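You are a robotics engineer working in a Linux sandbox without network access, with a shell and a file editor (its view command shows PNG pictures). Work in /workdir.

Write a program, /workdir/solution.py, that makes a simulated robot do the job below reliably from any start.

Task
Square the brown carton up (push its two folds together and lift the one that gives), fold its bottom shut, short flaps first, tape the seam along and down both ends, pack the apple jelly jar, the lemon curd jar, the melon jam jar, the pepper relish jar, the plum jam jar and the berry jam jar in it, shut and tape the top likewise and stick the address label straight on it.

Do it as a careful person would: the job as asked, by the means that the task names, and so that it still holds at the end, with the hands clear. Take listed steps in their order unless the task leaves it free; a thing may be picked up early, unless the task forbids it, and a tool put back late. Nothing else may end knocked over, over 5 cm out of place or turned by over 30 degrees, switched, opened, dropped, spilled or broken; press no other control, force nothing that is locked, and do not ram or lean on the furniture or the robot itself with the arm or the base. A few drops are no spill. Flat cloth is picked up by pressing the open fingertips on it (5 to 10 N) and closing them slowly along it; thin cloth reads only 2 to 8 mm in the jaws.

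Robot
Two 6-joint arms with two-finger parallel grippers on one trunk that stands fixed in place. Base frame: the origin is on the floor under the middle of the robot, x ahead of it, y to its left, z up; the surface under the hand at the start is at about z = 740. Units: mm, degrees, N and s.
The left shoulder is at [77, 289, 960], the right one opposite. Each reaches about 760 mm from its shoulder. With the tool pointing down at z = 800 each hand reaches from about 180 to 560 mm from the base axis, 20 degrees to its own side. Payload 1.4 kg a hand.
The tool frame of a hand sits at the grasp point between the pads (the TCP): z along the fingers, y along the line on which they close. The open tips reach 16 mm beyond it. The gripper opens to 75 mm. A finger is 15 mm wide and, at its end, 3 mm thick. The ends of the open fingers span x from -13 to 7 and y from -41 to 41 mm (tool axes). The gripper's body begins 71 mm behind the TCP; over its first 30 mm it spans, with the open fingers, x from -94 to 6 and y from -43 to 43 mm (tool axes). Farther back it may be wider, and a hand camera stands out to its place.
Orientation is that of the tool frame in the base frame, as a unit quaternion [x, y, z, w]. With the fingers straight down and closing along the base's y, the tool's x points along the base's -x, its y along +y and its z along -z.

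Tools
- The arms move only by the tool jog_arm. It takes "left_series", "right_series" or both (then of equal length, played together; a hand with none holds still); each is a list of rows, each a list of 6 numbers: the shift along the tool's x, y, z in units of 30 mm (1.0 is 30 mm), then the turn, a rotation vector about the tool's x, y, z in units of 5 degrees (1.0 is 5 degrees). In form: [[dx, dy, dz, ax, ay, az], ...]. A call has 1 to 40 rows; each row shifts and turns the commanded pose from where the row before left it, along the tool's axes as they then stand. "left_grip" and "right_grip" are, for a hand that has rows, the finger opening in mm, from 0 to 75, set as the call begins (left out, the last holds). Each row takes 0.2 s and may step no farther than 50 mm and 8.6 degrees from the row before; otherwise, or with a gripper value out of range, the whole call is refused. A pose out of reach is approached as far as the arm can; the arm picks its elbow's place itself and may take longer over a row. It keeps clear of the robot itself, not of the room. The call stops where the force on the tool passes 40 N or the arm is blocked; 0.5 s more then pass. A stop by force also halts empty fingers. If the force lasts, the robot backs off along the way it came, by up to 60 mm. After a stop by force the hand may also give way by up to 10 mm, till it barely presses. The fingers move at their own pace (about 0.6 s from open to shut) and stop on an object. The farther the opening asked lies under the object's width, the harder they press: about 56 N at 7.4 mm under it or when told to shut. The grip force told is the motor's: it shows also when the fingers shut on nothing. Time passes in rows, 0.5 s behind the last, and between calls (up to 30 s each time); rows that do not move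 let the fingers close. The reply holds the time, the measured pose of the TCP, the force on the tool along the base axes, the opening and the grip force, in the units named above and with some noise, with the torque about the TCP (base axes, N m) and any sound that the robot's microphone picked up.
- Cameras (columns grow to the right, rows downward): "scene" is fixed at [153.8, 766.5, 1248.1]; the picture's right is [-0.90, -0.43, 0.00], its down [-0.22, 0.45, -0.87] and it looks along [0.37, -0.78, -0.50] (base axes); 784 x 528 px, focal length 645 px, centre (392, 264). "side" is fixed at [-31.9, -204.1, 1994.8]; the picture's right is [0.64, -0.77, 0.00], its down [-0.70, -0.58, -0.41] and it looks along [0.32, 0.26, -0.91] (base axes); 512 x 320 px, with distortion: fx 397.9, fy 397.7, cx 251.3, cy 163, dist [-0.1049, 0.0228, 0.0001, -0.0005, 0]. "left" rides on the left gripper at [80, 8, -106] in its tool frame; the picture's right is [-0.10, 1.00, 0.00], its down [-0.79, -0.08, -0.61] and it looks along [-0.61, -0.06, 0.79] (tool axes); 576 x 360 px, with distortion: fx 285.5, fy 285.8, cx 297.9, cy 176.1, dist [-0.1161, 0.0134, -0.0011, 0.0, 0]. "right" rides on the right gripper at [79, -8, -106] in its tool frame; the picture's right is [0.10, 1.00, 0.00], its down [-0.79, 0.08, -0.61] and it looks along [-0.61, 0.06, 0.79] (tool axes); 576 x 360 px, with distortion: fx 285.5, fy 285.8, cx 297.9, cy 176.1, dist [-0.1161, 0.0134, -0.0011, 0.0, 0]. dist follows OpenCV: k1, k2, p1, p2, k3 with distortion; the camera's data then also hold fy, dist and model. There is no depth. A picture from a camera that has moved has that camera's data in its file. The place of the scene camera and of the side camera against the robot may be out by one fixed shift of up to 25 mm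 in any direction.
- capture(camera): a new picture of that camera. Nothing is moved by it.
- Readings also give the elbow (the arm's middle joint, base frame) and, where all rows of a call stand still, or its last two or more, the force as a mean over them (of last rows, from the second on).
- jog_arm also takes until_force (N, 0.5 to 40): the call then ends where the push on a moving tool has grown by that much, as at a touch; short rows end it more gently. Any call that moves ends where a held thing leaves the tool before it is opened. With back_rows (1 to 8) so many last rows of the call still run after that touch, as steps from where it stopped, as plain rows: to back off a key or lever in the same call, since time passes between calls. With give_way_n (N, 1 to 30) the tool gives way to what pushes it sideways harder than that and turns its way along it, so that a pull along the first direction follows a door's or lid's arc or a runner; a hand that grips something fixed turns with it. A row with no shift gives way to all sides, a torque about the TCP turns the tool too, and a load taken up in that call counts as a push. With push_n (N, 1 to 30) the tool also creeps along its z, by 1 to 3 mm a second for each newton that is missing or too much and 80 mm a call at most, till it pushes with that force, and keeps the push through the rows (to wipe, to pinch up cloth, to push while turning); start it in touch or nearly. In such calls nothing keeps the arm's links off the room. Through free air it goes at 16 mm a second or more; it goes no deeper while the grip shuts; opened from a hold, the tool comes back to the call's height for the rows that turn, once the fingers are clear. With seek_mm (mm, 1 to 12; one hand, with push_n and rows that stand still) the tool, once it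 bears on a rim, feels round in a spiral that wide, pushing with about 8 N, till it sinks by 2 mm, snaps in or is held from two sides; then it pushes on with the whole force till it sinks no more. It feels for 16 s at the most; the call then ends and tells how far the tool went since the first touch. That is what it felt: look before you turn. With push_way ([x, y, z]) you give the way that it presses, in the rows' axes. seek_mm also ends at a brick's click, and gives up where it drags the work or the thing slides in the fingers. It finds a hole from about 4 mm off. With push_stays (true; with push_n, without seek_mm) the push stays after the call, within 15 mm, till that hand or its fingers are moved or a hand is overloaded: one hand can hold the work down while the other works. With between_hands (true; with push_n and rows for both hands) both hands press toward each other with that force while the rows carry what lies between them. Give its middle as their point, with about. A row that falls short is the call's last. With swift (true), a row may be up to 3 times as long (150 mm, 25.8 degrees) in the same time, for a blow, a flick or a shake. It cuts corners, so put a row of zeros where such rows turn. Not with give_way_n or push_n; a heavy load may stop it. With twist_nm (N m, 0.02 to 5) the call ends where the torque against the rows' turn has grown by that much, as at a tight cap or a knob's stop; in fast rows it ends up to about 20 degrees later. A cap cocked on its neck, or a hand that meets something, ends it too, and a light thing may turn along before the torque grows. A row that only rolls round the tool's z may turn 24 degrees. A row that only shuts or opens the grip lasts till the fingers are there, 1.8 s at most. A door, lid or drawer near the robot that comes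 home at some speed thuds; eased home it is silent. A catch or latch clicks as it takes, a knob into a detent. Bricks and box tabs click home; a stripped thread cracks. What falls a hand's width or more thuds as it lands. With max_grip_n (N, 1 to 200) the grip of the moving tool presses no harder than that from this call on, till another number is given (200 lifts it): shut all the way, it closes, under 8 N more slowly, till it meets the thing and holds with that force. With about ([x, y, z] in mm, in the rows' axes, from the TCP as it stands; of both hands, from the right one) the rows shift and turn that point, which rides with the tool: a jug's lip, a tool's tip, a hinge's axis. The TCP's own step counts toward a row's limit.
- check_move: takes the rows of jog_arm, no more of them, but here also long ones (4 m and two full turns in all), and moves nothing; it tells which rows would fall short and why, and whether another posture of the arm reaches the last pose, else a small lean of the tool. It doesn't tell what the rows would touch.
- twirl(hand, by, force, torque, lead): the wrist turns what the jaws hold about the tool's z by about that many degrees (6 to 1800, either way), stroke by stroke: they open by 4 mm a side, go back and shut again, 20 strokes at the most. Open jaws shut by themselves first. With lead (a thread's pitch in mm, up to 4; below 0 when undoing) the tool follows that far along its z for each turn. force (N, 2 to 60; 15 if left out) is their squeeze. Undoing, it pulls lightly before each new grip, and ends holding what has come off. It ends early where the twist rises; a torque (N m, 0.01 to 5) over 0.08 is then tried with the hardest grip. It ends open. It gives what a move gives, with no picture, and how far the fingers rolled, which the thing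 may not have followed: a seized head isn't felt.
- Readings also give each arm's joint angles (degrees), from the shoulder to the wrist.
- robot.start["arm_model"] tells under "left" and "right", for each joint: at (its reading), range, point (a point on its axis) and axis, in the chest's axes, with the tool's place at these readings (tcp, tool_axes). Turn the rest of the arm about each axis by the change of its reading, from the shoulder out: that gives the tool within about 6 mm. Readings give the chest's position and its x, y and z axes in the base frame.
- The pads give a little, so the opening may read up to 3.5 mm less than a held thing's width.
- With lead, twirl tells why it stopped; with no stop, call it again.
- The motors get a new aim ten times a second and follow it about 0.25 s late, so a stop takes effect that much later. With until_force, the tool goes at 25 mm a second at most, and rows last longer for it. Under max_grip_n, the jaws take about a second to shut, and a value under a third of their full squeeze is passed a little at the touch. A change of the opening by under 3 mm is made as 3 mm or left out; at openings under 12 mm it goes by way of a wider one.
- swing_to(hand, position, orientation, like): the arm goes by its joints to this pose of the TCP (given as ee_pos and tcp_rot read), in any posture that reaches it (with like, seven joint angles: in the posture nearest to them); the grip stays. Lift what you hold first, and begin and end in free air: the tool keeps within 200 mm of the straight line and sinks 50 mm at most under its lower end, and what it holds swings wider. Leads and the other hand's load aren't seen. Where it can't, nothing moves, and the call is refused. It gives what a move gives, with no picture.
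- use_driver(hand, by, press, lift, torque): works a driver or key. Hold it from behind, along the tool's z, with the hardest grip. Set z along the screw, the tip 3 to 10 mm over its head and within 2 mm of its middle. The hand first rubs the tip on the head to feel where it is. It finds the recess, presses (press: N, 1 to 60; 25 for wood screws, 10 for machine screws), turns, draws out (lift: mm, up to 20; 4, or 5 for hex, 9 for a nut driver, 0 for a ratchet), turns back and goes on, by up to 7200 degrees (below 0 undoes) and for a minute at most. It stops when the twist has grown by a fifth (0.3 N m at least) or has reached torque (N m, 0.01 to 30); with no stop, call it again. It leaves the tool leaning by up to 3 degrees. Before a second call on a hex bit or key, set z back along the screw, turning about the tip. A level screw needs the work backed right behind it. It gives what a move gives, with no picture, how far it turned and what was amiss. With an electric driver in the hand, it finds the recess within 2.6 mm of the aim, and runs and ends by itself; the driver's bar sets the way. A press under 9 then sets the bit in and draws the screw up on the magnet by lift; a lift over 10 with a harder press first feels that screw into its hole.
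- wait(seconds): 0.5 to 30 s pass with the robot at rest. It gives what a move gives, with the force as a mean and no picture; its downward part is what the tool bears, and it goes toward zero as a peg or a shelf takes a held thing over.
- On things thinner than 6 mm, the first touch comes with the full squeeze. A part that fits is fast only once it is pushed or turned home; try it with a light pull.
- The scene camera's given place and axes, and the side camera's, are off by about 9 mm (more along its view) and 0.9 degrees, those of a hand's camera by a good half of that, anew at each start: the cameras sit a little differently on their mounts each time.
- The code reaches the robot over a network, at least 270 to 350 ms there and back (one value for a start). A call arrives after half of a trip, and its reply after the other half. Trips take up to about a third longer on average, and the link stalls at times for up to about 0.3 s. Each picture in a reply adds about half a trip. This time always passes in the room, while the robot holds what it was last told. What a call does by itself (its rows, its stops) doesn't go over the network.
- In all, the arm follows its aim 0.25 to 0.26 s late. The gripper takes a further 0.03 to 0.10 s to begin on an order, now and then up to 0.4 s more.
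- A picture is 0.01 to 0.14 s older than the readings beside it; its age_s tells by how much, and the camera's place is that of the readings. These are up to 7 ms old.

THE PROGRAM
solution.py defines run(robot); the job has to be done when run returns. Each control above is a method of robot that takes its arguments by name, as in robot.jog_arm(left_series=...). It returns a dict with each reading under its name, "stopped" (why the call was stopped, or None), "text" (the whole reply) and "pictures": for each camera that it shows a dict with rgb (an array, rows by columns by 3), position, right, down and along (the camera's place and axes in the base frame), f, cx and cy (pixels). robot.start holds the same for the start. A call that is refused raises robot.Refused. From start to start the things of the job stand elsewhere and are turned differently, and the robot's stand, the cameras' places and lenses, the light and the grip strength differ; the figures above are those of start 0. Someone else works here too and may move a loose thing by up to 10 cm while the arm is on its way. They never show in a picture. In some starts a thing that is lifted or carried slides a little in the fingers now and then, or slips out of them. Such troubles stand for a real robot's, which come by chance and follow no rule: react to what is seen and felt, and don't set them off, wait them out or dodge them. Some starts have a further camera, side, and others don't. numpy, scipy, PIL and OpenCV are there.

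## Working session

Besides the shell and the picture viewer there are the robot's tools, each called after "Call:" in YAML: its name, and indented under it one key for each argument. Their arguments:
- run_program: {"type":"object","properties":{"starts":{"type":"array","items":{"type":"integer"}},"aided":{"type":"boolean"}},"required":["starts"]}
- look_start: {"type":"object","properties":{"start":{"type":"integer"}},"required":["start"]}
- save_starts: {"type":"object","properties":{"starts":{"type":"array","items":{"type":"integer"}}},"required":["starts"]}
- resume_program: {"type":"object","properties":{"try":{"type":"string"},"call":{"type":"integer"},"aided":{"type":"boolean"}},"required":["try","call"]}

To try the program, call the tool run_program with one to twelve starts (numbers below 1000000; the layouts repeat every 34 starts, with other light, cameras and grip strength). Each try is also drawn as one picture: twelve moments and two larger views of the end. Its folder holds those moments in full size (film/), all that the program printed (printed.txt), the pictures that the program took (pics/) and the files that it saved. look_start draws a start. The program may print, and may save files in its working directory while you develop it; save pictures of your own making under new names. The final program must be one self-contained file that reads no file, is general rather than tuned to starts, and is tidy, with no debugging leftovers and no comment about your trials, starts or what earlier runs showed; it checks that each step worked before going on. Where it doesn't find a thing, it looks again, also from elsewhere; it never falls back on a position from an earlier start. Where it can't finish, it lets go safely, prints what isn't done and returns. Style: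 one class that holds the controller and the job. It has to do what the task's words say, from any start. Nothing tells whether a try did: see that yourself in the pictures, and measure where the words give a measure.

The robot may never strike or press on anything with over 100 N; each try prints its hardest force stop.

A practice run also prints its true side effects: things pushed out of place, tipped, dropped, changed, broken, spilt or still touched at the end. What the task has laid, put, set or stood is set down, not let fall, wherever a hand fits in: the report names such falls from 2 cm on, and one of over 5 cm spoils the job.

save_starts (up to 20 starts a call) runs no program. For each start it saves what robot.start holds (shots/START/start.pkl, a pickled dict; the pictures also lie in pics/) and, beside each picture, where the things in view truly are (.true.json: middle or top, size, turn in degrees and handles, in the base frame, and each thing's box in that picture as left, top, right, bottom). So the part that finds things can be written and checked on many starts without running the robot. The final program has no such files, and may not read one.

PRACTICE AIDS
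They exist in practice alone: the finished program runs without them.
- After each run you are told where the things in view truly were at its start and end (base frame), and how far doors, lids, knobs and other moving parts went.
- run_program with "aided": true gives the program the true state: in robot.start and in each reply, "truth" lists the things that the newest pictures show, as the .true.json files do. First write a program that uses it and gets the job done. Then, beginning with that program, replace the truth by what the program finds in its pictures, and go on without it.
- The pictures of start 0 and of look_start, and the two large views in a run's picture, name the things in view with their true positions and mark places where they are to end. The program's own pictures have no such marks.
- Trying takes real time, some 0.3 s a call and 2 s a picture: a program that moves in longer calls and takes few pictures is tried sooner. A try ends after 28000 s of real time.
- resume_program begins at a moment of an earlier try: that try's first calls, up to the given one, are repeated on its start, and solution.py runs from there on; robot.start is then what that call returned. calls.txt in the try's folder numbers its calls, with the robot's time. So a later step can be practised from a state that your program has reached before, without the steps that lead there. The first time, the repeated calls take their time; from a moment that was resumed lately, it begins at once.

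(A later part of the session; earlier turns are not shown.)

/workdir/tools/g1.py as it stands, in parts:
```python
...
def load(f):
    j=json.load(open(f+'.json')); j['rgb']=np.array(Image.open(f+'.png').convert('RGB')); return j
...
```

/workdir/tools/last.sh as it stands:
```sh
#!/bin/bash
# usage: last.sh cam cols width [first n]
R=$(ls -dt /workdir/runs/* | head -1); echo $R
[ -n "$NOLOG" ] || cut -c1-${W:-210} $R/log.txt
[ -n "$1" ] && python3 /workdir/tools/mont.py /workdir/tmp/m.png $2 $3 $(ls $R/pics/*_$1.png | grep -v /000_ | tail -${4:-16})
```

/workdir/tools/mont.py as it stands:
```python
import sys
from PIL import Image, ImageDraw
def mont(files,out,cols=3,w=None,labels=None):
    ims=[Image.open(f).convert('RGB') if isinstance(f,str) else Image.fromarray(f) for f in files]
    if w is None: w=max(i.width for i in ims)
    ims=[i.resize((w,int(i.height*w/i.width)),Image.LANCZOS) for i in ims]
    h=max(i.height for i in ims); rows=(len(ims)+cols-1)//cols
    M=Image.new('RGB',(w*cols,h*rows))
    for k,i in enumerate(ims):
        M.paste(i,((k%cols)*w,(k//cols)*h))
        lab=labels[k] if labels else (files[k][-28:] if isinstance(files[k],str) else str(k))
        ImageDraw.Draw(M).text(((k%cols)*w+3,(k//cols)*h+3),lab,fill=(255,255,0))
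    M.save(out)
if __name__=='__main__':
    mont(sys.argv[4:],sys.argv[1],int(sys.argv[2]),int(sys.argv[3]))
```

```bash
cd /workdir; W=150 tools/last.sh scene 3 600 14 | head -36;  R=$(ls -dt runs/* | head -1); python3 tools/mont.py tmp/m.png 3 600 $(ls $R/pics/*_scene.png | sed -n 2,4p)
```

```text
/workdir/runs/016_start0
  t=4.8 l at=[379.2 347.3 814.1] err=[-0.8  0.3 -0.9] F=[ 1.  -1.1  1.3] op=0.0
  t=4.8 r at=[380.  -38.1 815.1] err=[ 0.  -1.1  0.1] F=[0.6 0.  1.6] op=0.0
  t=7.2 l at=[378.  347.4 749.1] err=[-2.   0.4 -0.9] F=[ 1.2 -0.2  1. ] op=0.0
  t=7.2 r at=[379.7 -37.1 749.1] err=[-0.3 -0.1 -0.9] F=[0.6 0.8 2.5] op=0.0
  t=8.6 l at=[379.1 347.2 748.5] err=[-0.9  0.2 -1.5] F=[-4.  -1.6  1.7] op=0.0
  t=10.1 l at=[377.7 347.  750.5] err=[-2.3 -0.   0.5] F=[-3.6 -2.2  1.1] op=0.0
  t=11.7 l at=[380.1 347.6 747.5] err=[0.1 0.6 6.5] F=[-2.3 -0.9  7.2] op=0.0
  t=11.7 r at=[376.9 -37.9 739.5] err=[-3.1 -0.9 -1.5] F=[1.  0.  5.6] op=0.0
  t=13.4 l at=[380.5 348.2 745.8] err=[ 0.5 11.2  4.8] F=[ 0.5 11.7  3.8] op=0.0
  t=13.4 r at=[381.6 -24.5 741.3] err=[1.6 2.5 0.3] F=[-5.1 -8.7  1.3] op=0.0
  t=15.1 l at=[381.7 351.7 745.9] err=[ 1.7 13.7  3.9] F=[ 0.9 17.5  3.5] op=0.0
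  t=15.1 r at=[379.1 -29.  738.4] err=[-0.9 -1.  -2.6] F=[ -2.2 -14.4  -0.6] op=0.0
  t=17.7 l at=[379.7 344.9 747.2] err=[-0.3  6.9  5.2] F=[0.2 2.8 1.9] op=0.0
  t=17.7 r at=[381.8 -19.5 741.7] err=[1.8 8.5 0.7] F=[ 1.1 -2.6 -0.8] op=0.0
   !! 8 stopped in row 6 (right hand): the arm was blocked (hand on something outside); the commanded pose is now the measured one ['stops so far: 1',
  t=21.1 l at=[380.8 345.2 748.6] err=[ 0.8 10.4  6.6] F=[-0.4  2.5  2.4] op=0.0
  t=21.1 r at=[382.4 -17.9 772.3] err=[ 2.4 10.1  0.5] F=[ 1.4 -2.2 -0.8] op=0.0
   !! 9 stopped in row 10 (right hand): the arm was blocked; the commanded pose is now the measured one ['stops so far: 2', 'stopped in row 10 (right 
  t=23.7 l at=[381.2 352.5 745.8] err=[ 1.2 23.6  3.8] F=[ 1.1 30.  12.4] op=0.0
  t=23.7 r at=[381.2 -27.2 791.4] err=[ 1.2  0.8 -0.2] F=[ -1.1 -19.4   0.5] op=0.0
   !! 10 None ['stops so far: 2']
T 20 root=[381.0, 238.0, 758.0] yaw=-89.0 tilt=9 bw=178 lbf=0 ltf=0 lw=2 rbf=-0 rtf=-0 rw=2
  t=26.6 l at=[381.9 344.7 745.9] err=[ 1.9 33.9  3.9] F=[ 1.3 21.5 10.1] op=0.0
  t=26.6 r at=[383.6 -17.  831.9] err=[ 3.6 11.   6.1] F=[ -1.1 -10.1  -0.9] op=0.0
   !! 12 None ['stops so far: 2']
T 35 root=[382.0, 236.0, 769.0] yaw=-89.0 tilt=15 bw=178 lbf=0 ltf=0 lw=2 rbf=-0 rtf=-0 rw=2
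  t=29.5 l at=[385.2 304.7 748.6] err=[ 5.2 20.3  6.6] F=[ 0.9 -0.5  1.8] op=0.0
  t=29.5 r at=[386.9  -2.6 861.3] err=[ 6.9 25.4  7. ] F=[ 0.7 -0.2  0.7] op=0.0
   !! 14 stopped in row 6 (left hand): the force on the tool passed its limit at 40 N (the readings are from after the stop); the commanded pose is no
T 50 root=[386.0, 193.0, 742.0] yaw=-90.0 tilt=0 bw=178 fbf=0 ftf=0 lbf=0 ltf=0 lw=2 rw=2
MARK open50 call 16 t 31.4
  t=33.1 l at=[385.7 307.  747.9] err=[ 5.7 22.6  5.9] F=[ 0.7  4.  12.7] op=0.0
  t=33.1 r at=[380.9 -14.1 859.9] err=[ 0.9 13.9  5.6] F=[-3.  -1.2 -1.2] op=0.0
   !! 17 None ['stops so far: 3, the hardest at 40 N']
T ('at', 50) root=[386.0, 193.0, 742.0] yaw=-90.0 tilt=0 bw=178 fbf=0 ftf=0 lbf=0 ltf=0 lw=2 rw=2
```

View /workdir/tmp/m.png

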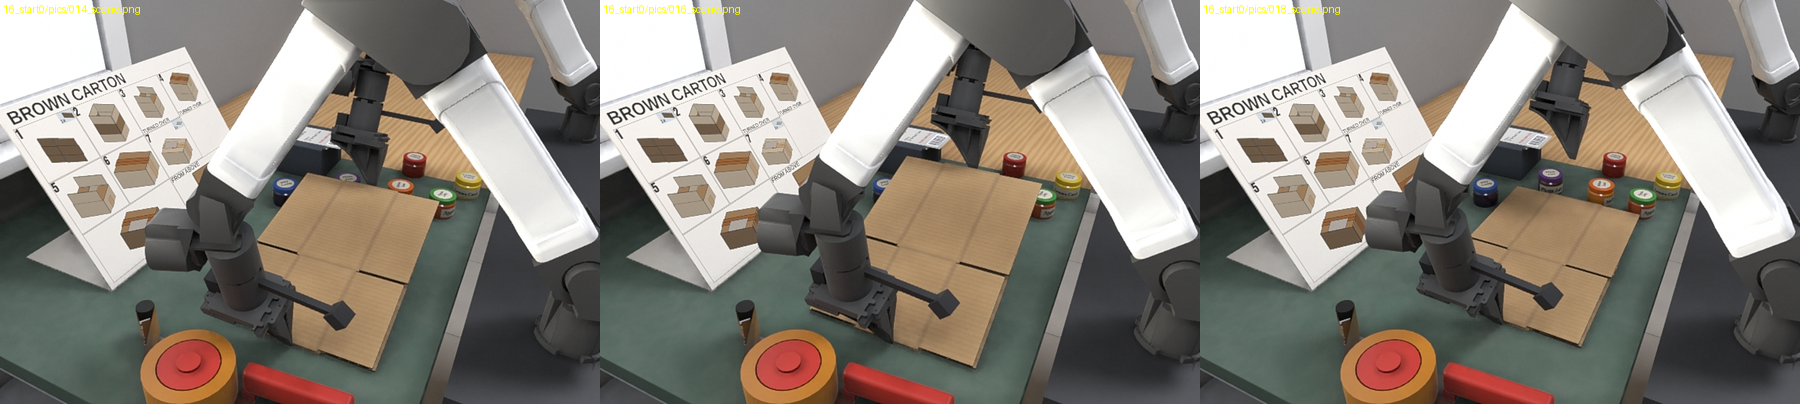

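```bash
cd /workdir; ls; ls runs | tail -20; wc -l src/*.py dev.py solution.py
```

```text
__pycache__
build.sh
dev.py
lib.py
packer.py
pics
runs
shots
solution.py
src
start0
tmp
tools
vis.py
003_start0
004_start0
005_start0
005_start34
005_start68
006_start0
007_start0
008_start0
009_start0
010_start0
011_start0
012_start0
013_start0
014_start0
015_start0
015_start5
015_start9
016_start0
  168 src/10_geometry.py
   11 src/20_model.py
  156 src/40_motion.py
   69 dev.py
   20 solution.py
  424 total
```

```bash
cd /workdir; cat src/10_geometry.py src/20_model.py src/40_motion.py
```

```text
"""Erect a flat carton, tape its bottom, pack six jars in it, tape its top and label it."""
from collections import namedtuple

import cv2
import numpy as np
from scipy import ndimage
from scipy.optimize import least_squares
from scipy.spatial.transform import Rotation

# ---------------------------------------------------------------- the robot (mm, degrees, N)

HANDS = ("left", "right")
SIDE = {"left": 1, "right": -1}
LOW = np.array([-148.0, -88, 2, -88, 2, -118])
HIGH = np.array([173.0, 118, 175, 88, 178, 118])
UPPER_ARM, WRIST_LINK = 264.0, 74.0
FOREARM = np.array([245.0, 0, 60])
HAND_OFFSET = np.array([44.0, 0, 166.3])
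FLANGE = np.array([[0.0, 0, 1], [0, 1, 0], [-1, 0, 0]])
GIVE = np.degrees(1 / np.array([80.0, 80, 80, 10, 10, 10]))  # servo give, degrees per N m
FLEX = 0.17 * GIVE  # give of the links, which the motors do not read
FRICTION = np.array([0.35, 0.9, 1.0, 1.0, 0.65, 0.6])  # how far a joint rests short of its aim
PLAY = np.array([0.12, 0.2, 0.2, 0.1, 0.1, 0.08])  # how far a link trails its motor
LINK_MASS = (1.4, 1.0, 0.45, 0.4, 0.7)
TIP = np.array([-3.0, 0, 16])
DOWN = np.diag([-1.0, 1, -1])
X, Y, Z = np.eye(3)
NONE = np.zeros(3)

# A point of a path: the TCP's pose, and the force that the hand exerts at a point of the tool.
Way = namedtuple("Way", "p R force at", defaults=(NONE, TIP))


def vec(*values):
    return np.array(values, float)


def unit(v):
    v = np.asarray(v, float)
    return v / np.linalg.norm(v, axis=-1, keepdims=True)


def cross(a, b):
    return np.array([a[1] * b[2] - a[2] * b[1], a[2] * b[0] - a[0] * b[2], a[0] * b[1] - a[1] * b[0]])


def cos(angle):
    return np.cos(np.radians(angle))


def sin(angle):
    return np.sin(np.radians(angle))


def atan(y, x):
    return np.degrees(np.arctan2(y, x))


def wrap(angle, period=360):
    return (angle + period / 2) % period - period / 2


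def rx(angle):
    c, s = cos(angle), sin(angle)
    return np.array([[1, 0, 0], [0, c, -s], [0, s, c]])


def ry(angle):
    c, s = cos(angle), sin(angle)
    return np.array([[c, 0, s], [0, 1, 0], [-s, 0, c]])


def rz(angle):
    c, s = cos(angle), sin(angle)
    return np.array([[c, -s, 0], [s, c, 0], [0, 0, 1]])


def turn(rotation_vector):
    return cv2.Rodrigues(np.radians(np.asarray(rotation_vector, float)))[0]


def turn_of(R):
    return np.degrees(Rotation.from_matrix(R).as_rotvec())


def frame(z, y):
    """The axes whose z is given and whose y is as near as may be to the given one."""
    z = unit(z)
    y = unit(y - z * (z @ y))
    return np.column_stack([cross(y, z), y, z])


def place(point, R, force=NONE, at=TIP):
    """The way point that brings the tool's point `at` to `point`."""
    at = np.asarray(at, float)
    return Way(np.asarray(point, float) - R @ at, R, np.asarray(force, float), at)


def blend(a, b, t):
    """Between two way points, with the second one's tool point on a straight line."""
    R = a.R @ turn(turn_of(a.R.T @ b.R) * t)
    point = (1 - t) * (a.p + a.R @ b.at) + t * (b.p + b.R @ b.at)
    return place(point, R, (1 - t) * a.force + t * b.force, b.at)


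def shoulder(hand):
    return vec(60, 300 * SIDE[hand], 960)


def chain(hand, q):
    """The TCP's pose, and a point on each joint's axis with that axis."""
    s = SIDE[hand]
    R1 = rz(-s * q[0])
    p2 = shoulder(hand) + 20 * R1[:, 0]
    p3 = p2 + UPPER_ARM * (R1 @ ry(q[1]))[:, 2]
    p4 = p3 + R1 @ ry(q[1] + q[2] - 90) @ FOREARM
    R4 = R1 @ ry(q[1] + q[2] + q[3] - 90)
    p5 = p4 + WRIST_LINK * R4[:, 0]
    R5 = R4 @ rz(s * (q[4] - 90))
    R = R5 @ rx(-s * q[5]) @ FLANGE
    points = np.array([shoulder(hand), p2, p3, p4, p5, p5])
    axes = np.array([-s * Z, R1[:, 1], R1[:, 1], R1[:, 1], s * R4[:, 2], -s * R5[:, 0]])
    return p5 + R @ HAND_OFFSET, R, points, axes


def forward(hand, q):
    return chain(hand, q)[:2]


def inverse(hand, p, R):
    """Joint angles for a pose, and how many degrees are left to the nearest limit."""
    s = SIDE[hand]
    w = p - R @ HAND_OFFSET - shoulder(hand)
    azimuth = atan(w[1], w[0])
    R1 = rz(azimuth)
    z = R1.T @ R[:, 2]
    yaw = np.degrees(np.arcsin(np.clip(z[1], -1, 1)))
    pitch = wrap(atan(-z[2], z[0]) - 60) + 60
    out = np.hypot(w[0], w[1]) - 20 - WRIST_LINK * cos(pitch)
    up = w[2] + WRIST_LINK * sin(pitch)
    a, b = UPPER_ARM, np.linalg.norm(FOREARM)
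    beyond = np.hypot(out, up) - a - b
    d = np.clip(np.hypot(out, up), 20, a + b - 1e-6)
    q2 = atan(out, up) - np.degrees(np.arccos(np.clip((a * a + d * d - b * b) / (2 * a * d), -1, 1)))
    bend = 180 - np.degrees(np.arccos(np.clip((a * a + b * b - d * d) / (2 * a * b), -1, 1)))
    q3 = bend + atan(FOREARM[2], FOREARM[0])
    M = (R1 @ ry(pitch) @ rz(yaw)).T @ R @ FLANGE.T
    q = vec(-s * azimuth, q2, q3, pitch - q2 - q3 + 90, 90 + s * yaw, -s * atan(M[2, 1], M[1, 1]))
    stretch = (bend - 10) / 2 if beyond < 0 else -5 - beyond
    return q, min((q - LOW).min(), (HIGH - q).min(), stretch)


def torques(hand, q, force, at):
    """Joint torques (N m) with which the arm exerts a force at a point of its tool."""
    p, R, points, axes = chain(hand, q)
    return (np.cross(p + R @ at - points, force) * axes).sum(1) / 1000


def weight_torques(hand, q):
    """Joint torques (N m) that the arm's own weight puts on it."""
    _, R, points, axes = chain(hand, q)
    middles = (points[1:4] + points[2:5]) / 2
    centres = np.vstack([middles, points[4], points[4] + R @ vec(5, 0, 70)])
    arms = centres[None] - points[:, None]
    moments = arms[..., 0] * axes[:, 1:2] - arms[..., 1] * axes[:, 0:1]
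    return (np.triu(np.ones((6, 6)))[:, 1:] * moments) @ LINK_MASS * 9.81e-3


# What a start leaves unknown about an arm: its joints' zeros, their sag under the arm's weight,
# their play, the place of its foot, and how its camera sits.
OFFSET, SAG, SLACK, BASE, MOUNT = slice(0, 6), slice(6, 12), slice(12, 18), slice(18, 21), slice(21, 27)
ERROR_SPREAD = np.r_[[1.5] * 6, 0.01, 0.12, 0.15, 0.6, 0.6, 0.01, [0.15] * 6, [6.0] * 3, [7.0] * 3, [0.7] * 3]


def true_pose(hand, q, sense, weight, error):
    p, R = forward(hand, q + error[OFFSET] + error[SAG] * weight - (PLAY + error[SLACK]) * sense)
    return p + error[BASE], R


class Packer:
    """The controller of both arms and the packing job."""

    class Failed(Exception):
        """A step that could not be done."""

    def __init__(self, robot):
        self.robot = robot
        self.reading = robot.start
        self.error = {h: np.zeros(len(ERROR_SPREAD)) for h in HANDS}
        self.load = {h: (0.0, NONE) for h in HANDS}
        self.sense = {h: np.zeros(6) for h in HANDS}
        self.trim = {h: np.zeros(6) for h in HANDS}
        self.aim, self.meant, self.way = {}, {}, {}
        for hand in HANDS:
            self.resync(hand)

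    # ------------------------------------------------------------ where the hands are

    def joints(self, hand):
        R = Rotation.from_quat(self.reading[hand + "_tcp_rot"]).as_matrix()
        return inverse(hand, np.array(self.reading[hand + "_ee_pos"]), R)[0]

    def opening(self, hand):
        return self.reading[hand + "_opening"]

    def burden(self, hand, q, force=NONE, at=TIP):
        """Joint torques for what the hand carries and for the force that it exerts."""
        weight, centre = self.load[hand]
        return torques(hand, q, weight * Z, centre) + torques(hand, q, force, at)

    def pose(self, hand):
        """The TCP's true pose, as far as it is known."""
        q, way = self.joints(hand), self.way.get(hand)
        effort = self.burden(hand, q, way.force, way.at) if way else np.zeros(6)
        return true_pose(hand, q - FLEX * effort, self.sense[hand], weight_torques(hand, q), self.error[hand])

    def point(self, hand, at=TIP):
        p, R = self.pose(hand)
        return p + R @ at

    def resync(self, hand):
        """After a call that fell short the arm's aim is where it stands."""
        self.aim[hand] = self.meant[hand] = self.joints(hand)
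        self.trim[hand] = np.zeros(6)
        self.way.pop(hand, None)
        self.way[hand] = Way(*self.pose(hand))

    def solve(self, hand, way):
        """The joint readings at which the hand truly is at a way point, and their margin."""
        error = self.error[hand]
        q, margin = inverse(hand, way.p - error[BASE], way.R)
        q = q - error[OFFSET] - error[SAG] * weight_torques(hand, q)
        return q + FLEX * self.burden(hand, q, way.force, way.at), margin

    # ------------------------------------------------------------ moving

    def aims_along(self, hand, ways):
        """Joint aims that make up for the arm's give and friction along a path."""
        aims = []
        for way in ways:
            q, _ = self.solve(hand, way)
            step = (q - self.meant[hand]) / 0.25
            self.sense[hand] = np.clip(self.sense[hand] + step, -1, 1)
            self.meant[hand], self.way[hand] = q, way
            lead = GIVE * self.burden(hand, q, way.force, way.at) + (FRICTION + PLAY) * self.sense[hand]
            aims.append(np.clip(q + lead + self.trim[hand], LOW + 0.5, HIGH - 0.5))
        return aims

    def rows(self, hand, start, aims):
        p, R = forward(hand, start)
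        rows = []
        for q in aims:
            p1, R1 = forward(hand, q)
            rows.append(np.r_[R.T @ (p1 - p) / 30, turn_of(R.T @ R1) / 5])
            p, R = p1, R1
        return np.array(rows)

    def play(self, aims, grip=None, rest=1, **options):
        """Run series of joint aims; False where the robot stopped short."""
        series = {h: [self.aim[h]] for h in aims}
        for k in range(max(len(a) for a in aims.values()) + rest):
            goal = {h: a[min(k, len(a) - 1)] for h, a in aims.items()}
            sizes = [self.rows(h, series[h][-1], [goal[h]])[0] for h in aims]
            count = 1 + int(max(max(np.linalg.norm(r[:3]) / 1.5, np.linalg.norm(r[3:]) / 1.6) for r in sizes))
            for h in aims:
                series[h] += list(np.linspace(series[h][-1], goal[h], count + 1)[1:])
        for first in range(1, len(series[next(iter(aims))]), 40):
            call = dict(options)
            for h in aims:
                part = series[h][first:first + 40]
                call[h + "_series"] = self.rows(h, self.aim[h], part).tolist()
                if grip and h in grip:
                    call[h + "_grip"] = float(grip[h])
                self.aim[h] = part[-1]
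            self.reading = self.robot.jog_arm(**call)
            if self.reading["stopped"] or "out of reach" in self.reading["text"]:
                for h in aims:
                    self.resync(h)
                return False
        return True

    def move(self, paths, step=20, swing=5, **options):
        """Take one hand or both along straight pieces through way points, in step."""
        fine = {h: [self.way[h]] for h in paths}
        for k in range(max(len(p) for p in paths.values())):
            legs = {h: (fine[h][-1], p[min(k, len(p) - 1)]) for h, p in paths.items()}
            count = 1 + int(max(max(np.linalg.norm(b.p - a.p) / step,
                                    np.linalg.norm(turn_of(a.R.T @ b.R)) / swing,
                                    np.linalg.norm(b.force - a.force) / 3) for a, b in legs.values()))
            for h, (a, b) in legs.items():
                fine[h] += [blend(a, b, (i + 1) / count) for i in range(count)]
        return self.play({h: self.aims_along(h, fine[h][1:]) for h in paths}, **options)

    def swing(self, goals, **options):
        """Take one hand or both to way points by their joints."""
        ends = {h: (inverse(h, *self.way[h][:2])[0], inverse(h, *w[:2])[0]) for h, w in goals.items()}
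        count = 1 + int(max(np.abs(b - a) @ vec(1, 1, 1, 0.6, 0.6, 0.6) for a, b in ends.values()) / 8)
        ways = {h: [Way(*forward(h, q)) for q in np.linspace(a, b, count + 1)[1:-1]] + [goals[h]]
                for h, (a, b) in ends.items()}
        return self.play({h: self.aims_along(h, ways[h]) for h in goals}, **options)

    def settle(self, *hands, tries=2, within=1.5):
        """Bring hands in free air the last millimetres to their way points."""
        for _ in range(tries):
            aims = {}
            for h in hands:
                way, q = self.way[h], self.joints(h)
                p, R = self.pose(h)
                if np.linalg.norm(p + R @ way.at - way.p - way.R @ way.at) < within:
                    continue
                short = np.clip(self.meant[h] + PLAY * self.sense[h] - q, -5, 5)
                short[np.abs(short) < 0.12] = 0
                sense = np.where(short == 0, self.sense[h], np.sign(short))
                self.trim[h] = np.clip(self.trim[h] + 0.4 * short, -3, 3)
                aims[h] = [self.aim[h] + short + 0.8 * FRICTION * (sense - self.sense[h])]
                self.sense[h] = sense
            if not aims:
                break
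            self.play(aims, rest=2)

    def go(self, hand, *ways, grip=None, exact=False, **options):
        done = self.move({hand: ways}, grip=None if grip is None else {hand: grip},
                         rest=2 if exact else 1, **options)
        if done and exact:
            self.settle(hand)
        return done

    def grip(self, hand, opening, **options):
        self.play({hand: [self.aim[hand]]}, grip={hand: opening}, rest=3, **options)
        return self.opening(hand)

    def shifted(self, hand, by, force=NONE):
        way = self.way[hand]
        return Way(way.p + by, way.R, np.asarray(force, float), way.at)
```

```bash
cd /workdir; cat dev.py solution.py; cat vis.py; cat tools/last.sh
```

```text
import sys,glob,pickle,os; sys.path.insert(0,'/workdir')
from packer import *
import packer
np.set_printoptions(precision=1,suppress=True,linewidth=200)
LOG=None
def log(*a):
    global LOG
    if LOG is None: LOG=open('log.txt','w')
    print(*a,file=LOG,flush=True)
def gunR(az,lam):
    m=rz(az)[:,0]; gx=-(Z*cos(lam)+m*sin(lam)); gy=-m*cos(lam)+Z*sin(lam)
    return np.column_stack([gx,gy,cross(gx,gy)])
def gun_true(T,R0):
    t=T['red tape gun']; c=np.array(t['centre']); hd=np.array(t['handles'][0])-c
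    def res(w):
        R=turn(w)@R0; a=t['yaw']
        return np.r_[R@[-93.8,-16.9,0]-hd,(np.degrees(np.arccos(R[2,2]))-t['tilt'])*1.5,(R[1,0]*cos(a)-R[0,0]*sin(a))*100,w/50]
    R=turn(least_squares(res,np.zeros(3),diff_step=None,x_scale=1).x)@R0
    return c+R@[141.5,-50.5,0],R
class Counter:
    def __init__(s,robot): s.r=robot; s.n=0
    def __getattr__(s,k):
        f=getattr(s.r,k)
        if k in('start','Refused'): return f
        def g(*a,**kw): s.n+=1; return f(*a,**kw)
        return g
class Dev(Packer):
    verbose=False
    def __init__(s,robot,state=None):
        robot=Counter(robot); s.T={}
        if state:
            s.__dict__.update(pickle.load(open('/workdir/runs/'+state+'.state','rb'))); robot.n=s.calls; s.robot=robot
            if 'left_ee_pos' in robot.start:
                log('resumed',state,'drift',[np.array(robot.start[h+'_ee_pos'])-s.reading[h+'_ee_pos'] for h in HANDS])
        else: super().__init__(robot)
    def mark(s,name):
        s.reading=s.robot.wait(seconds=0.5); s.calls=s.robot.n; s.reading={k:v for k,v in s.reading.items() if k not in('pictures','truth')}
        pickle.dump({k:v for k,v in s.__dict__.items() if k!='robot'},open(name+'.state','wb')); log('MARK',name,'call',s.calls,'t',s.reading['clock'])
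    def play(s,aims,**k):
        w={h:s.way[h] for h in aims}; ok=super().play(aims,**k)
        ex=[l for l in s.reading['text'].split('\n') if l and not l.startswith(('clock','left_','right_','chest','left joints','right joints'))]
        if s.verbose:
            for h in aims: log(f"  t={s.reading['clock']} {h[0]} at={s.point(h,w[h].at)} err={s.point(h,w[h].at)-w[h].p-w[h].R@w[h].at} F={np.array(s.reading[h+'_ft_force'])} op={s.opening(h)}")
        if ex or not ok: log('   !!',s.robot.n,s.reading['stopped'],ex)
        return ok
    def solve(s,h,w):
        q,m=super().solve(h,w)
        if m<0 and s.robot.n!=getattr(s,'_w',0): s._w=s.robot.n; log('   UNREACH',h,w.p,q,round(m))
        return q,m
    def cap(s,*cs):
        for c in cs:
            r=s.robot.capture(camera=c); s.pic=r['pictures'][c]
            for t in r.get('truth',[]): s.T[t['name']]=dict(t,fresh=True)
    def see(s,tag='',cams=('scene',)):
        for t in s.T.values(): t['fresh']=False
        s.cap(*cams); o=[]
        for k,t in sorted(s.T.items()):
            if not t['fresh']: continue
            if 'carton' in k and 'leaflet' not in k:
                n=''.join(w[0] for w in k[13:].split())
                if 'now' in t: o.append(f"{n}={t['now']:.0f}")
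                elif not n: o.append(f"root={t['centre']} yaw={t['yaw']} tilt={t['tilt']}")
                elif n!='i': o.append(str(t))
            elif not any(w in k for w in('jar','label','gun','leaflet')): o.append(str(t))
        log('T',tag,*o)
    def start0(s):
        s.error['left'][OFFSET]=[.38,.26,.28,.16,-.11,-.98]; s.error['left'][SAG]=[0,0,.28,.07,.2,0]; s.error['left'][BASE]=[13.8,6.4,10.8]
        s.error['right'][OFFSET]=[.03,.16,.97,-.86,.33,-2.1]; s.error['right'][SAG]=[0,0,-.13,.35,.76,0]
        for h in HANDS: s.resync(h)
import sys; sys.path.insert(0,'/workdir')
from dev import *
def run(robot):
    d=Dev(robot); d.start0(); d.verbose=True; L,R=HANDS; x=380
    O={L:rx(-18)@DOWN,R:rx(18)@DOWN}; y={L:335,R:-25}
    d.swing({h:place([x,y[h]+SIDE[h]*12,815],O[h]) for h in HANDS},grip={L:0,R:0}); d.settle(L,R)
    d.move({h:[place([x,y[h]+SIDE[h]*12,750],O[h])] for h in HANDS},step=12); d.settle(L,R)
    d.move({h:[place([x,y[h]+SIDE[h]*12,741],O[h],[0,0,-2])] for h in HANDS},step=5)
    d.move({h:[place([x,y[h]+SIDE[h]*2,741],O[h],[0,-SIDE[h]*5,-1])] for h in HANDS},step=4)
    def at(th,F,back=0):
        a=335-150*(1-cos(min(th,90))); c=a-210-150*cos(th); tl=18+np.interp(th,[40,100],[0,35])
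        return {L:[place([x,a+3,742],rx(-tl)@DOWN,[0,-F,-3])],R:[place([x,c-3-back,741+148*sin(th)-np.interp(th,[60,90],[0,8])],rx(18+np.interp(th,[60,110],[0,20]))@DOWN,[0,F*(back==0),0])]}
    for F,th in ((12,0),(25,0),(25,12),(18,20),(10,35),(5,50)): d.move(at(th,F),step=6); (th>15) and d.see(th)
    d.mark('open50')
    for th,wait in ((50,0),(70,0),(90,0),(90,20),(105,0),(118,0)):
        d.move(at(th,3),step=10); d.see(('at',th))
        if wait: robot.wait(seconds=wait); d.see('waited')
        w=d.way[R]; b=th-50
        d.move({R:[place(w.p+w.R@TIP+[0,-150*(cos(max(b,15))-cos(th))-20,-min(60,150*(sin(th)-sin(max(b,15))))],w.R)]},step=10); d.see('rel')
        d.move({R:[w]},step=10)
import numpy as np, cv2
from scipy.spatial.transform import Rotation as Rot
from scipy import ndimage as ndi
from scipy.optimize import least_squares
class Cam:
    def __init__(s,pic):
        s.rgb=np.asarray(pic['rgb']); s.p=np.array(pic['position'],float)
        s.R=Rot.from_matrix(np.column_stack([pic['right'],pic['down'],pic['along']])).as_matrix()
        s.f=np.array([pic['f'],pic.get('fy',pic['f'])]); s.c=np.array([pic['cx'],pic['cy']],float)
        s.k=np.array(pic.get('dist',np.zeros(5)),float)
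    def moved(s,x):
        import copy; c=copy.copy(s); c.p=s.p+x[:3]; c.R=Rot.from_rotvec(np.radians(x[3:6])).as_matrix()@s.R; return c
    def proj(s,P):
        X=(np.asarray(P,float)-s.p)@s.R; z=np.maximum(X[...,2],1e-3); x=X[...,0]/z; y=X[...,1]/z
        r=np.minimum(x*x+y*y,3.0); k=s.k; g=1+k[0]*r+k[1]*r*r+k[4]*r**3
        return np.stack([x*g+2*k[2]*x*y+k[3]*(r+2*x*x),y*g+k[2]*(r+2*y*y)+2*k[3]*x*y],-1)*s.f+s.c
    def ray(s,uv):
        uv=np.asarray(uv,float); K=np.array([[s.f[0],0,s.c[0]],[0,s.f[1],s.c[1]],[0,0,1]])
        n=cv2.undistortPointsIter(uv.reshape(-1,1,2),K,s.k,None,None,(3,30,1e-6)).reshape(uv.shape)
        return np.concatenate([n,np.ones(n.shape[:-1]+(1,))],-1)@s.R.T
    def onplane(s,uv,z):
        d=s.ray(uv); return s.p+d*((z-s.p[2])/d[...,2])[...,None]
    def ortho(s,x0,x1,y0,y1,z,res=1.):
        X,Y=np.meshgrid(np.arange(x1,x0,-res),np.arange(y1,y0,-res),indexing='ij')
        uv=s.proj(np.stack([X,Y,np.full_like(X,z,dtype=float)],-1)).astype(np.float32)
        return cv2.remap(s.rgb,uv[...,0],uv[...,1],cv2.INTER_CUBIC)
#!/bin/bash
# usage: last.sh cam cols width [first n]
R=$(ls -dt /workdir/runs/* | head -1); echo $R
[ -n "$NOLOG" ] || cut -c1-${W:-210} $R/log.txt
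[ -n "$1" ] && python3 /workdir/tools/mont.py /workdir/tmp/m.png $2 $3 $(ls $R/pics/*_$1.png | grep -v /000_ | tail -${4:-16})
```

View /workdir/start0/pics/000_scene.png

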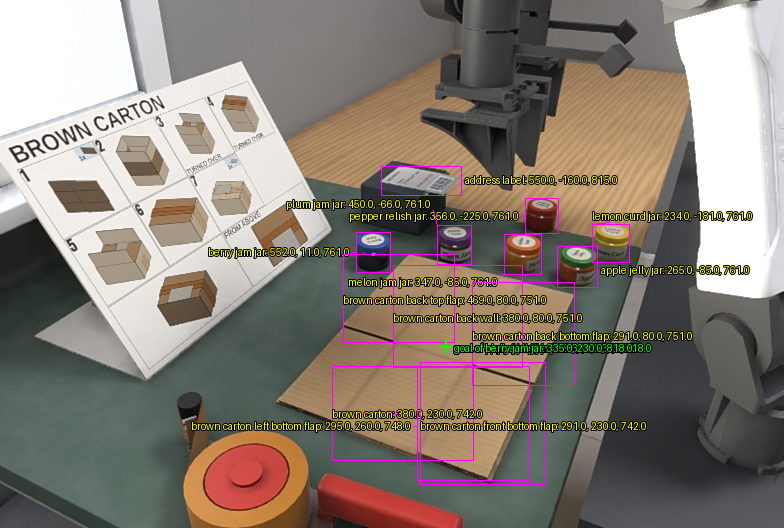

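```bash
cd /workdir; cat runs/016_start0/log.txt | cut -c1-200 | head -70; python3 -c "
import json
for t in json.load(open('shots/0/pics/000_scene.true.json')): print(t)
" 2>&1 | cut -c1-330
```

```text
  t=4.8 l at=[379.2 347.3 814.1] err=[-0.8  0.3 -0.9] F=[ 1.  -1.1  1.3] op=0.0
  t=4.8 r at=[380.  -38.1 815.1] err=[ 0.  -1.1  0.1] F=[0.6 0.  1.6] op=0.0
  t=7.2 l at=[378.  347.4 749.1] err=[-2.   0.4 -0.9] F=[ 1.2 -0.2  1. ] op=0.0
  t=7.2 r at=[379.7 -37.1 749.1] err=[-0.3 -0.1 -0.9] F=[0.6 0.8 2.5] op=0.0
  t=8.6 l at=[379.1 347.2 748.5] err=[-0.9  0.2 -1.5] F=[-4.  -1.6  1.7] op=0.0
  t=10.1 l at=[377.7 347.  750.5] err=[-2.3 -0.   0.5] F=[-3.6 -2.2  1.1] op=0.0
  t=11.7 l at=[380.1 347.6 747.5] err=[0.1 0.6 6.5] F=[-2.3 -0.9  7.2] op=0.0
  t=11.7 r at=[376.9 -37.9 739.5] err=[-3.1 -0.9 -1.5] F=[1.  0.  5.6] op=0.0
  t=13.4 l at=[380.5 348.2 745.8] err=[ 0.5 11.2  4.8] F=[ 0.5 11.7  3.8] op=0.0
  t=13.4 r at=[381.6 -24.5 741.3] err=[1.6 2.5 0.3] F=[-5.1 -8.7  1.3] op=0.0
  t=15.1 l at=[381.7 351.7 745.9] err=[ 1.7 13.7  3.9] F=[ 0.9 17.5  3.5] op=0.0
  t=15.1 r at=[379.1 -29.  738.4] err=[-0.9 -1.  -2.6] F=[ -2.2 -14.4  -0.6] op=0.0
  t=17.7 l at=[379.7 344.9 747.2] err=[-0.3  6.9  5.2] F=[0.2 2.8 1.9] op=0.0
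  t=17.7 r at=[381.8 -19.5 741.7] err=[1.8 8.5 0.7] F=[ 1.1 -2.6 -0.8] op=0.0
   !! 8 stopped in row 6 (right hand): the arm was blocked (hand on something outside); the commanded pose is now the measured one ['stops so far: 1', 'stopped in row 6 (right hand): the arm was block
  t=21.1 l at=[380.8 345.2 748.6] err=[ 0.8 10.4  6.6] F=[-0.4  2.5  2.4] op=0.0
  t=21.1 r at=[382.4 -17.9 772.3] err=[ 2.4 10.1  0.5] F=[ 1.4 -2.2 -0.8] op=0.0
   !! 9 stopped in row 10 (right hand): the arm was blocked; the commanded pose is now the measured one ['stops so far: 2', 'stopped in row 10 (right hand): the arm was blocked; the commanded pose is 
  t=23.7 l at=[381.2 352.5 745.8] err=[ 1.2 23.6  3.8] F=[ 1.1 30.  12.4] op=0.0
  t=23.7 r at=[381.2 -27.2 791.4] err=[ 1.2  0.8 -0.2] F=[ -1.1 -19.4   0.5] op=0.0
   !! 10 None ['stops so far: 2']
T 20 root=[381.0, 238.0, 758.0] yaw=-89.0 tilt=9 bw=178 lbf=0 ltf=0 lw=2 rbf=-0 rtf=-0 rw=2
  t=26.6 l at=[381.9 344.7 745.9] err=[ 1.9 33.9  3.9] F=[ 1.3 21.5 10.1] op=0.0
  t=26.6 r at=[383.6 -17.  831.9] err=[ 3.6 11.   6.1] F=[ -1.1 -10.1  -0.9] op=0.0
   !! 12 None ['stops so far: 2']
T 35 root=[382.0, 236.0, 769.0] yaw=-89.0 tilt=15 bw=178 lbf=0 ltf=0 lw=2 rbf=-0 rtf=-0 rw=2
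  t=29.5 l at=[385.2 304.7 748.6] err=[ 5.2 20.3  6.6] F=[ 0.9 -0.5  1.8] op=0.0
  t=29.5 r at=[386.9  -2.6 861.3] err=[ 6.9 25.4  7. ] F=[ 0.7 -0.2  0.7] op=0.0
   !! 14 stopped in row 6 (left hand): the force on the tool passed its limit at 40 N (the readings are from after the stop); the commanded pose is now the measured one ['stops so far: 3, the hardest 
T 50 root=[386.0, 193.0, 742.0] yaw=-90.0 tilt=0 bw=178 fbf=0 ftf=0 lbf=0 ltf=0 lw=2 rw=2
MARK open50 call 16 t 31.4
  t=33.1 l at=[385.7 307.  747.9] err=[ 5.7 22.6  5.9] F=[ 0.7  4.  12.7] op=0.0
  t=33.1 r at=[380.9 -14.1 859.9] err=[ 0.9 13.9  5.6] F=[-3.  -1.2 -1.2] op=0.0
   !! 17 None ['stops so far: 3, the hardest at 40 N']
T ('at', 50) root=[386.0, 193.0, 742.0] yaw=-90.0 tilt=0 bw=178 fbf=0 ftf=0 lbf=0 ltf=0 lw=2 rw=2
  t=36.9 r at=[377.9 -92.5 796.4] err=[-2.1  4.   2.1] F=[0.7 0.2 0.9] op=0.0
   !! 19 None ['stops so far: 3, the hardest at 40 N']
T rel root=[386.0, 193.0, 742.0] yaw=-90.0 tilt=0 fbf=0 ftf=0 lbf=0 ltf=0 lw=2 rbf=0 rw=2
  t=40.7 r at=[381.5 -11.5 861.1] err=[ 1.5 16.5  6.8] F=[-5.3 -2.9 -0.3] op=0.0
   !! 21 None ['stops so far: 3, the hardest at 40 N']
  t=42.8 l at=[385.9 303.6 747. ] err=[ 5.9 64.3  5. ] F=[-2.1 14.7 24.3] op=0.7
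  t=42.8 r at=[380.  -13.4 879.3] err=[-0.  14.6  1.9] F=[ 3.9  1.8 -0.8] op=0.0
   !! 22 None ['stops so far: 3, the hardest at 40 N']
T ('at', 70) root=[386.0, 193.0, 742.0] yaw=-90.0 tilt=0 fbf=0 ftf=0 lbf=0 ltf=0 lw=2 rw=2
  t=47.1 r at=[ 380.3 -134.7  818.4] err=[0.3 3.  1. ] F=[-0.2  1.1  2.2] op=0.0
   !! 24 None ['stops so far: 3, the hardest at 40 N']
T rel root=[386.0, 193.0, 742.0] yaw=-90.0 tilt=0 fbf=0 ftf=0 lbf=0 ltf=0 lw=2 rw=2
  t=51.4 r at=[381.1 -12.5 885.2] err=[ 1.1 15.5  7.8] F=[-4.8 -2.8 -0.6] op=0.0
   !! 26 None ['stops so far: 3, the hardest at 40 N']
  t=53.3 l at=[385.8 304.3 748.3] err=[  5.8 116.3   6.3] F=[0.1 1.7 3.5] op=0.0
  t=53.3 r at=[379.  -14.9 882.1] err=[-1.  13.1  1.1] F=[-4.6 -1.5 -0.2] op=0.0
   !! 27 stopped in row 5 (left hand): the force on the tool passed its limit at 44 N (the readings are from after the stop); the commanded pose is now the measured one ['stops so far: 4, the hardest 
T ('at', 90) root=[386.0, 193.0, 742.0] yaw=-90.0 tilt=0 fbf=0 ftf=0 lbf=0 ltf=0 lw=2 rw=2
  t=58.1 r at=[ 381.7 -152.   829.6] err=[ 2.8 -2.2  1.1] F=[0.1 0.9 1.1] op=0.0
   !! 29 None ['stops so far: 4, the hardest at 44 N']
T rel root=[386.0, 193.0, 742.0] yaw=-90.0 tilt=0 fbf=0 ftf=0 lbf=0 ltf=0 lw=2 rw=2
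  t=62.9 r at=[378.8 -13.8 882.3] err=[-0.2  1.   0.2] F=[-4.4 -1.8 -1.3] op=0.0
   !! 31 None ['stops so far: 4, the hardest at 44 N']
  t=65.9 l at=[385.8 304.1 748.4] err=[  5.8 116.1   6.4] F=[0.7 1.7 3. ] op=0.0
  t=65.9 r at=[378.3 -17.8 879.8] err=[-1.7 10.2 -1.2] F=[ 1.  -0.4  1. ] op=0.0
   !! 32 stopped in row 11 (left hand): the force on the tool passed its limit at 43 N (the readings are from after the stop); the commanded pose is now the measured one ['stops so far: 5, the hardest
T ('at', 90) root=[386.0, 192.0, 742.0] yaw=-90.0 tilt=0 fbf=0 ftf=0 lbf=0 ltf=0 lw=2 rw=2
T waited root=[386.0, 192.0, 742.0] yaw=-90.0 tilt=0 fbf=0 ftf=0 lbf=0 ltf=0 lw=2 rw=2
  t=92.1 r at=[ 378.7 -154.4  825.7] err=[ 0.5 -1.7 -0.5] F=[-0.3 -0.5  1.6] op=0.0
   !! 35 None ['stops so far: 5, the hardest at 44 N']
T rel root=[386.0, 192.0, 742.0] yaw=-90.0 tilt=0 fbf=0 ftf=0 lbf=0 ltf=0 lw=2 rw=2
  t=97.0 r at=[375.6 -18.6 880.8] err=[-2.7 -0.8  1.1] F=[-4.7 -2.9 -0.8] op=0.0
   !! 37 None ['stops so far: 5, the hardest at 44 N']
  t=99.8 l at=[386.9 300.7 748.9] err=[  6.9 112.7   6.9] F=[-0.2  1.9  2.1] op=0.0
  t=99.8 r at=[378.7   8.5 880. ] err=[-1.3 -2.4  4. ] F=[ 0.7  0.7 -0.4] op=0.0
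time_s
things
```

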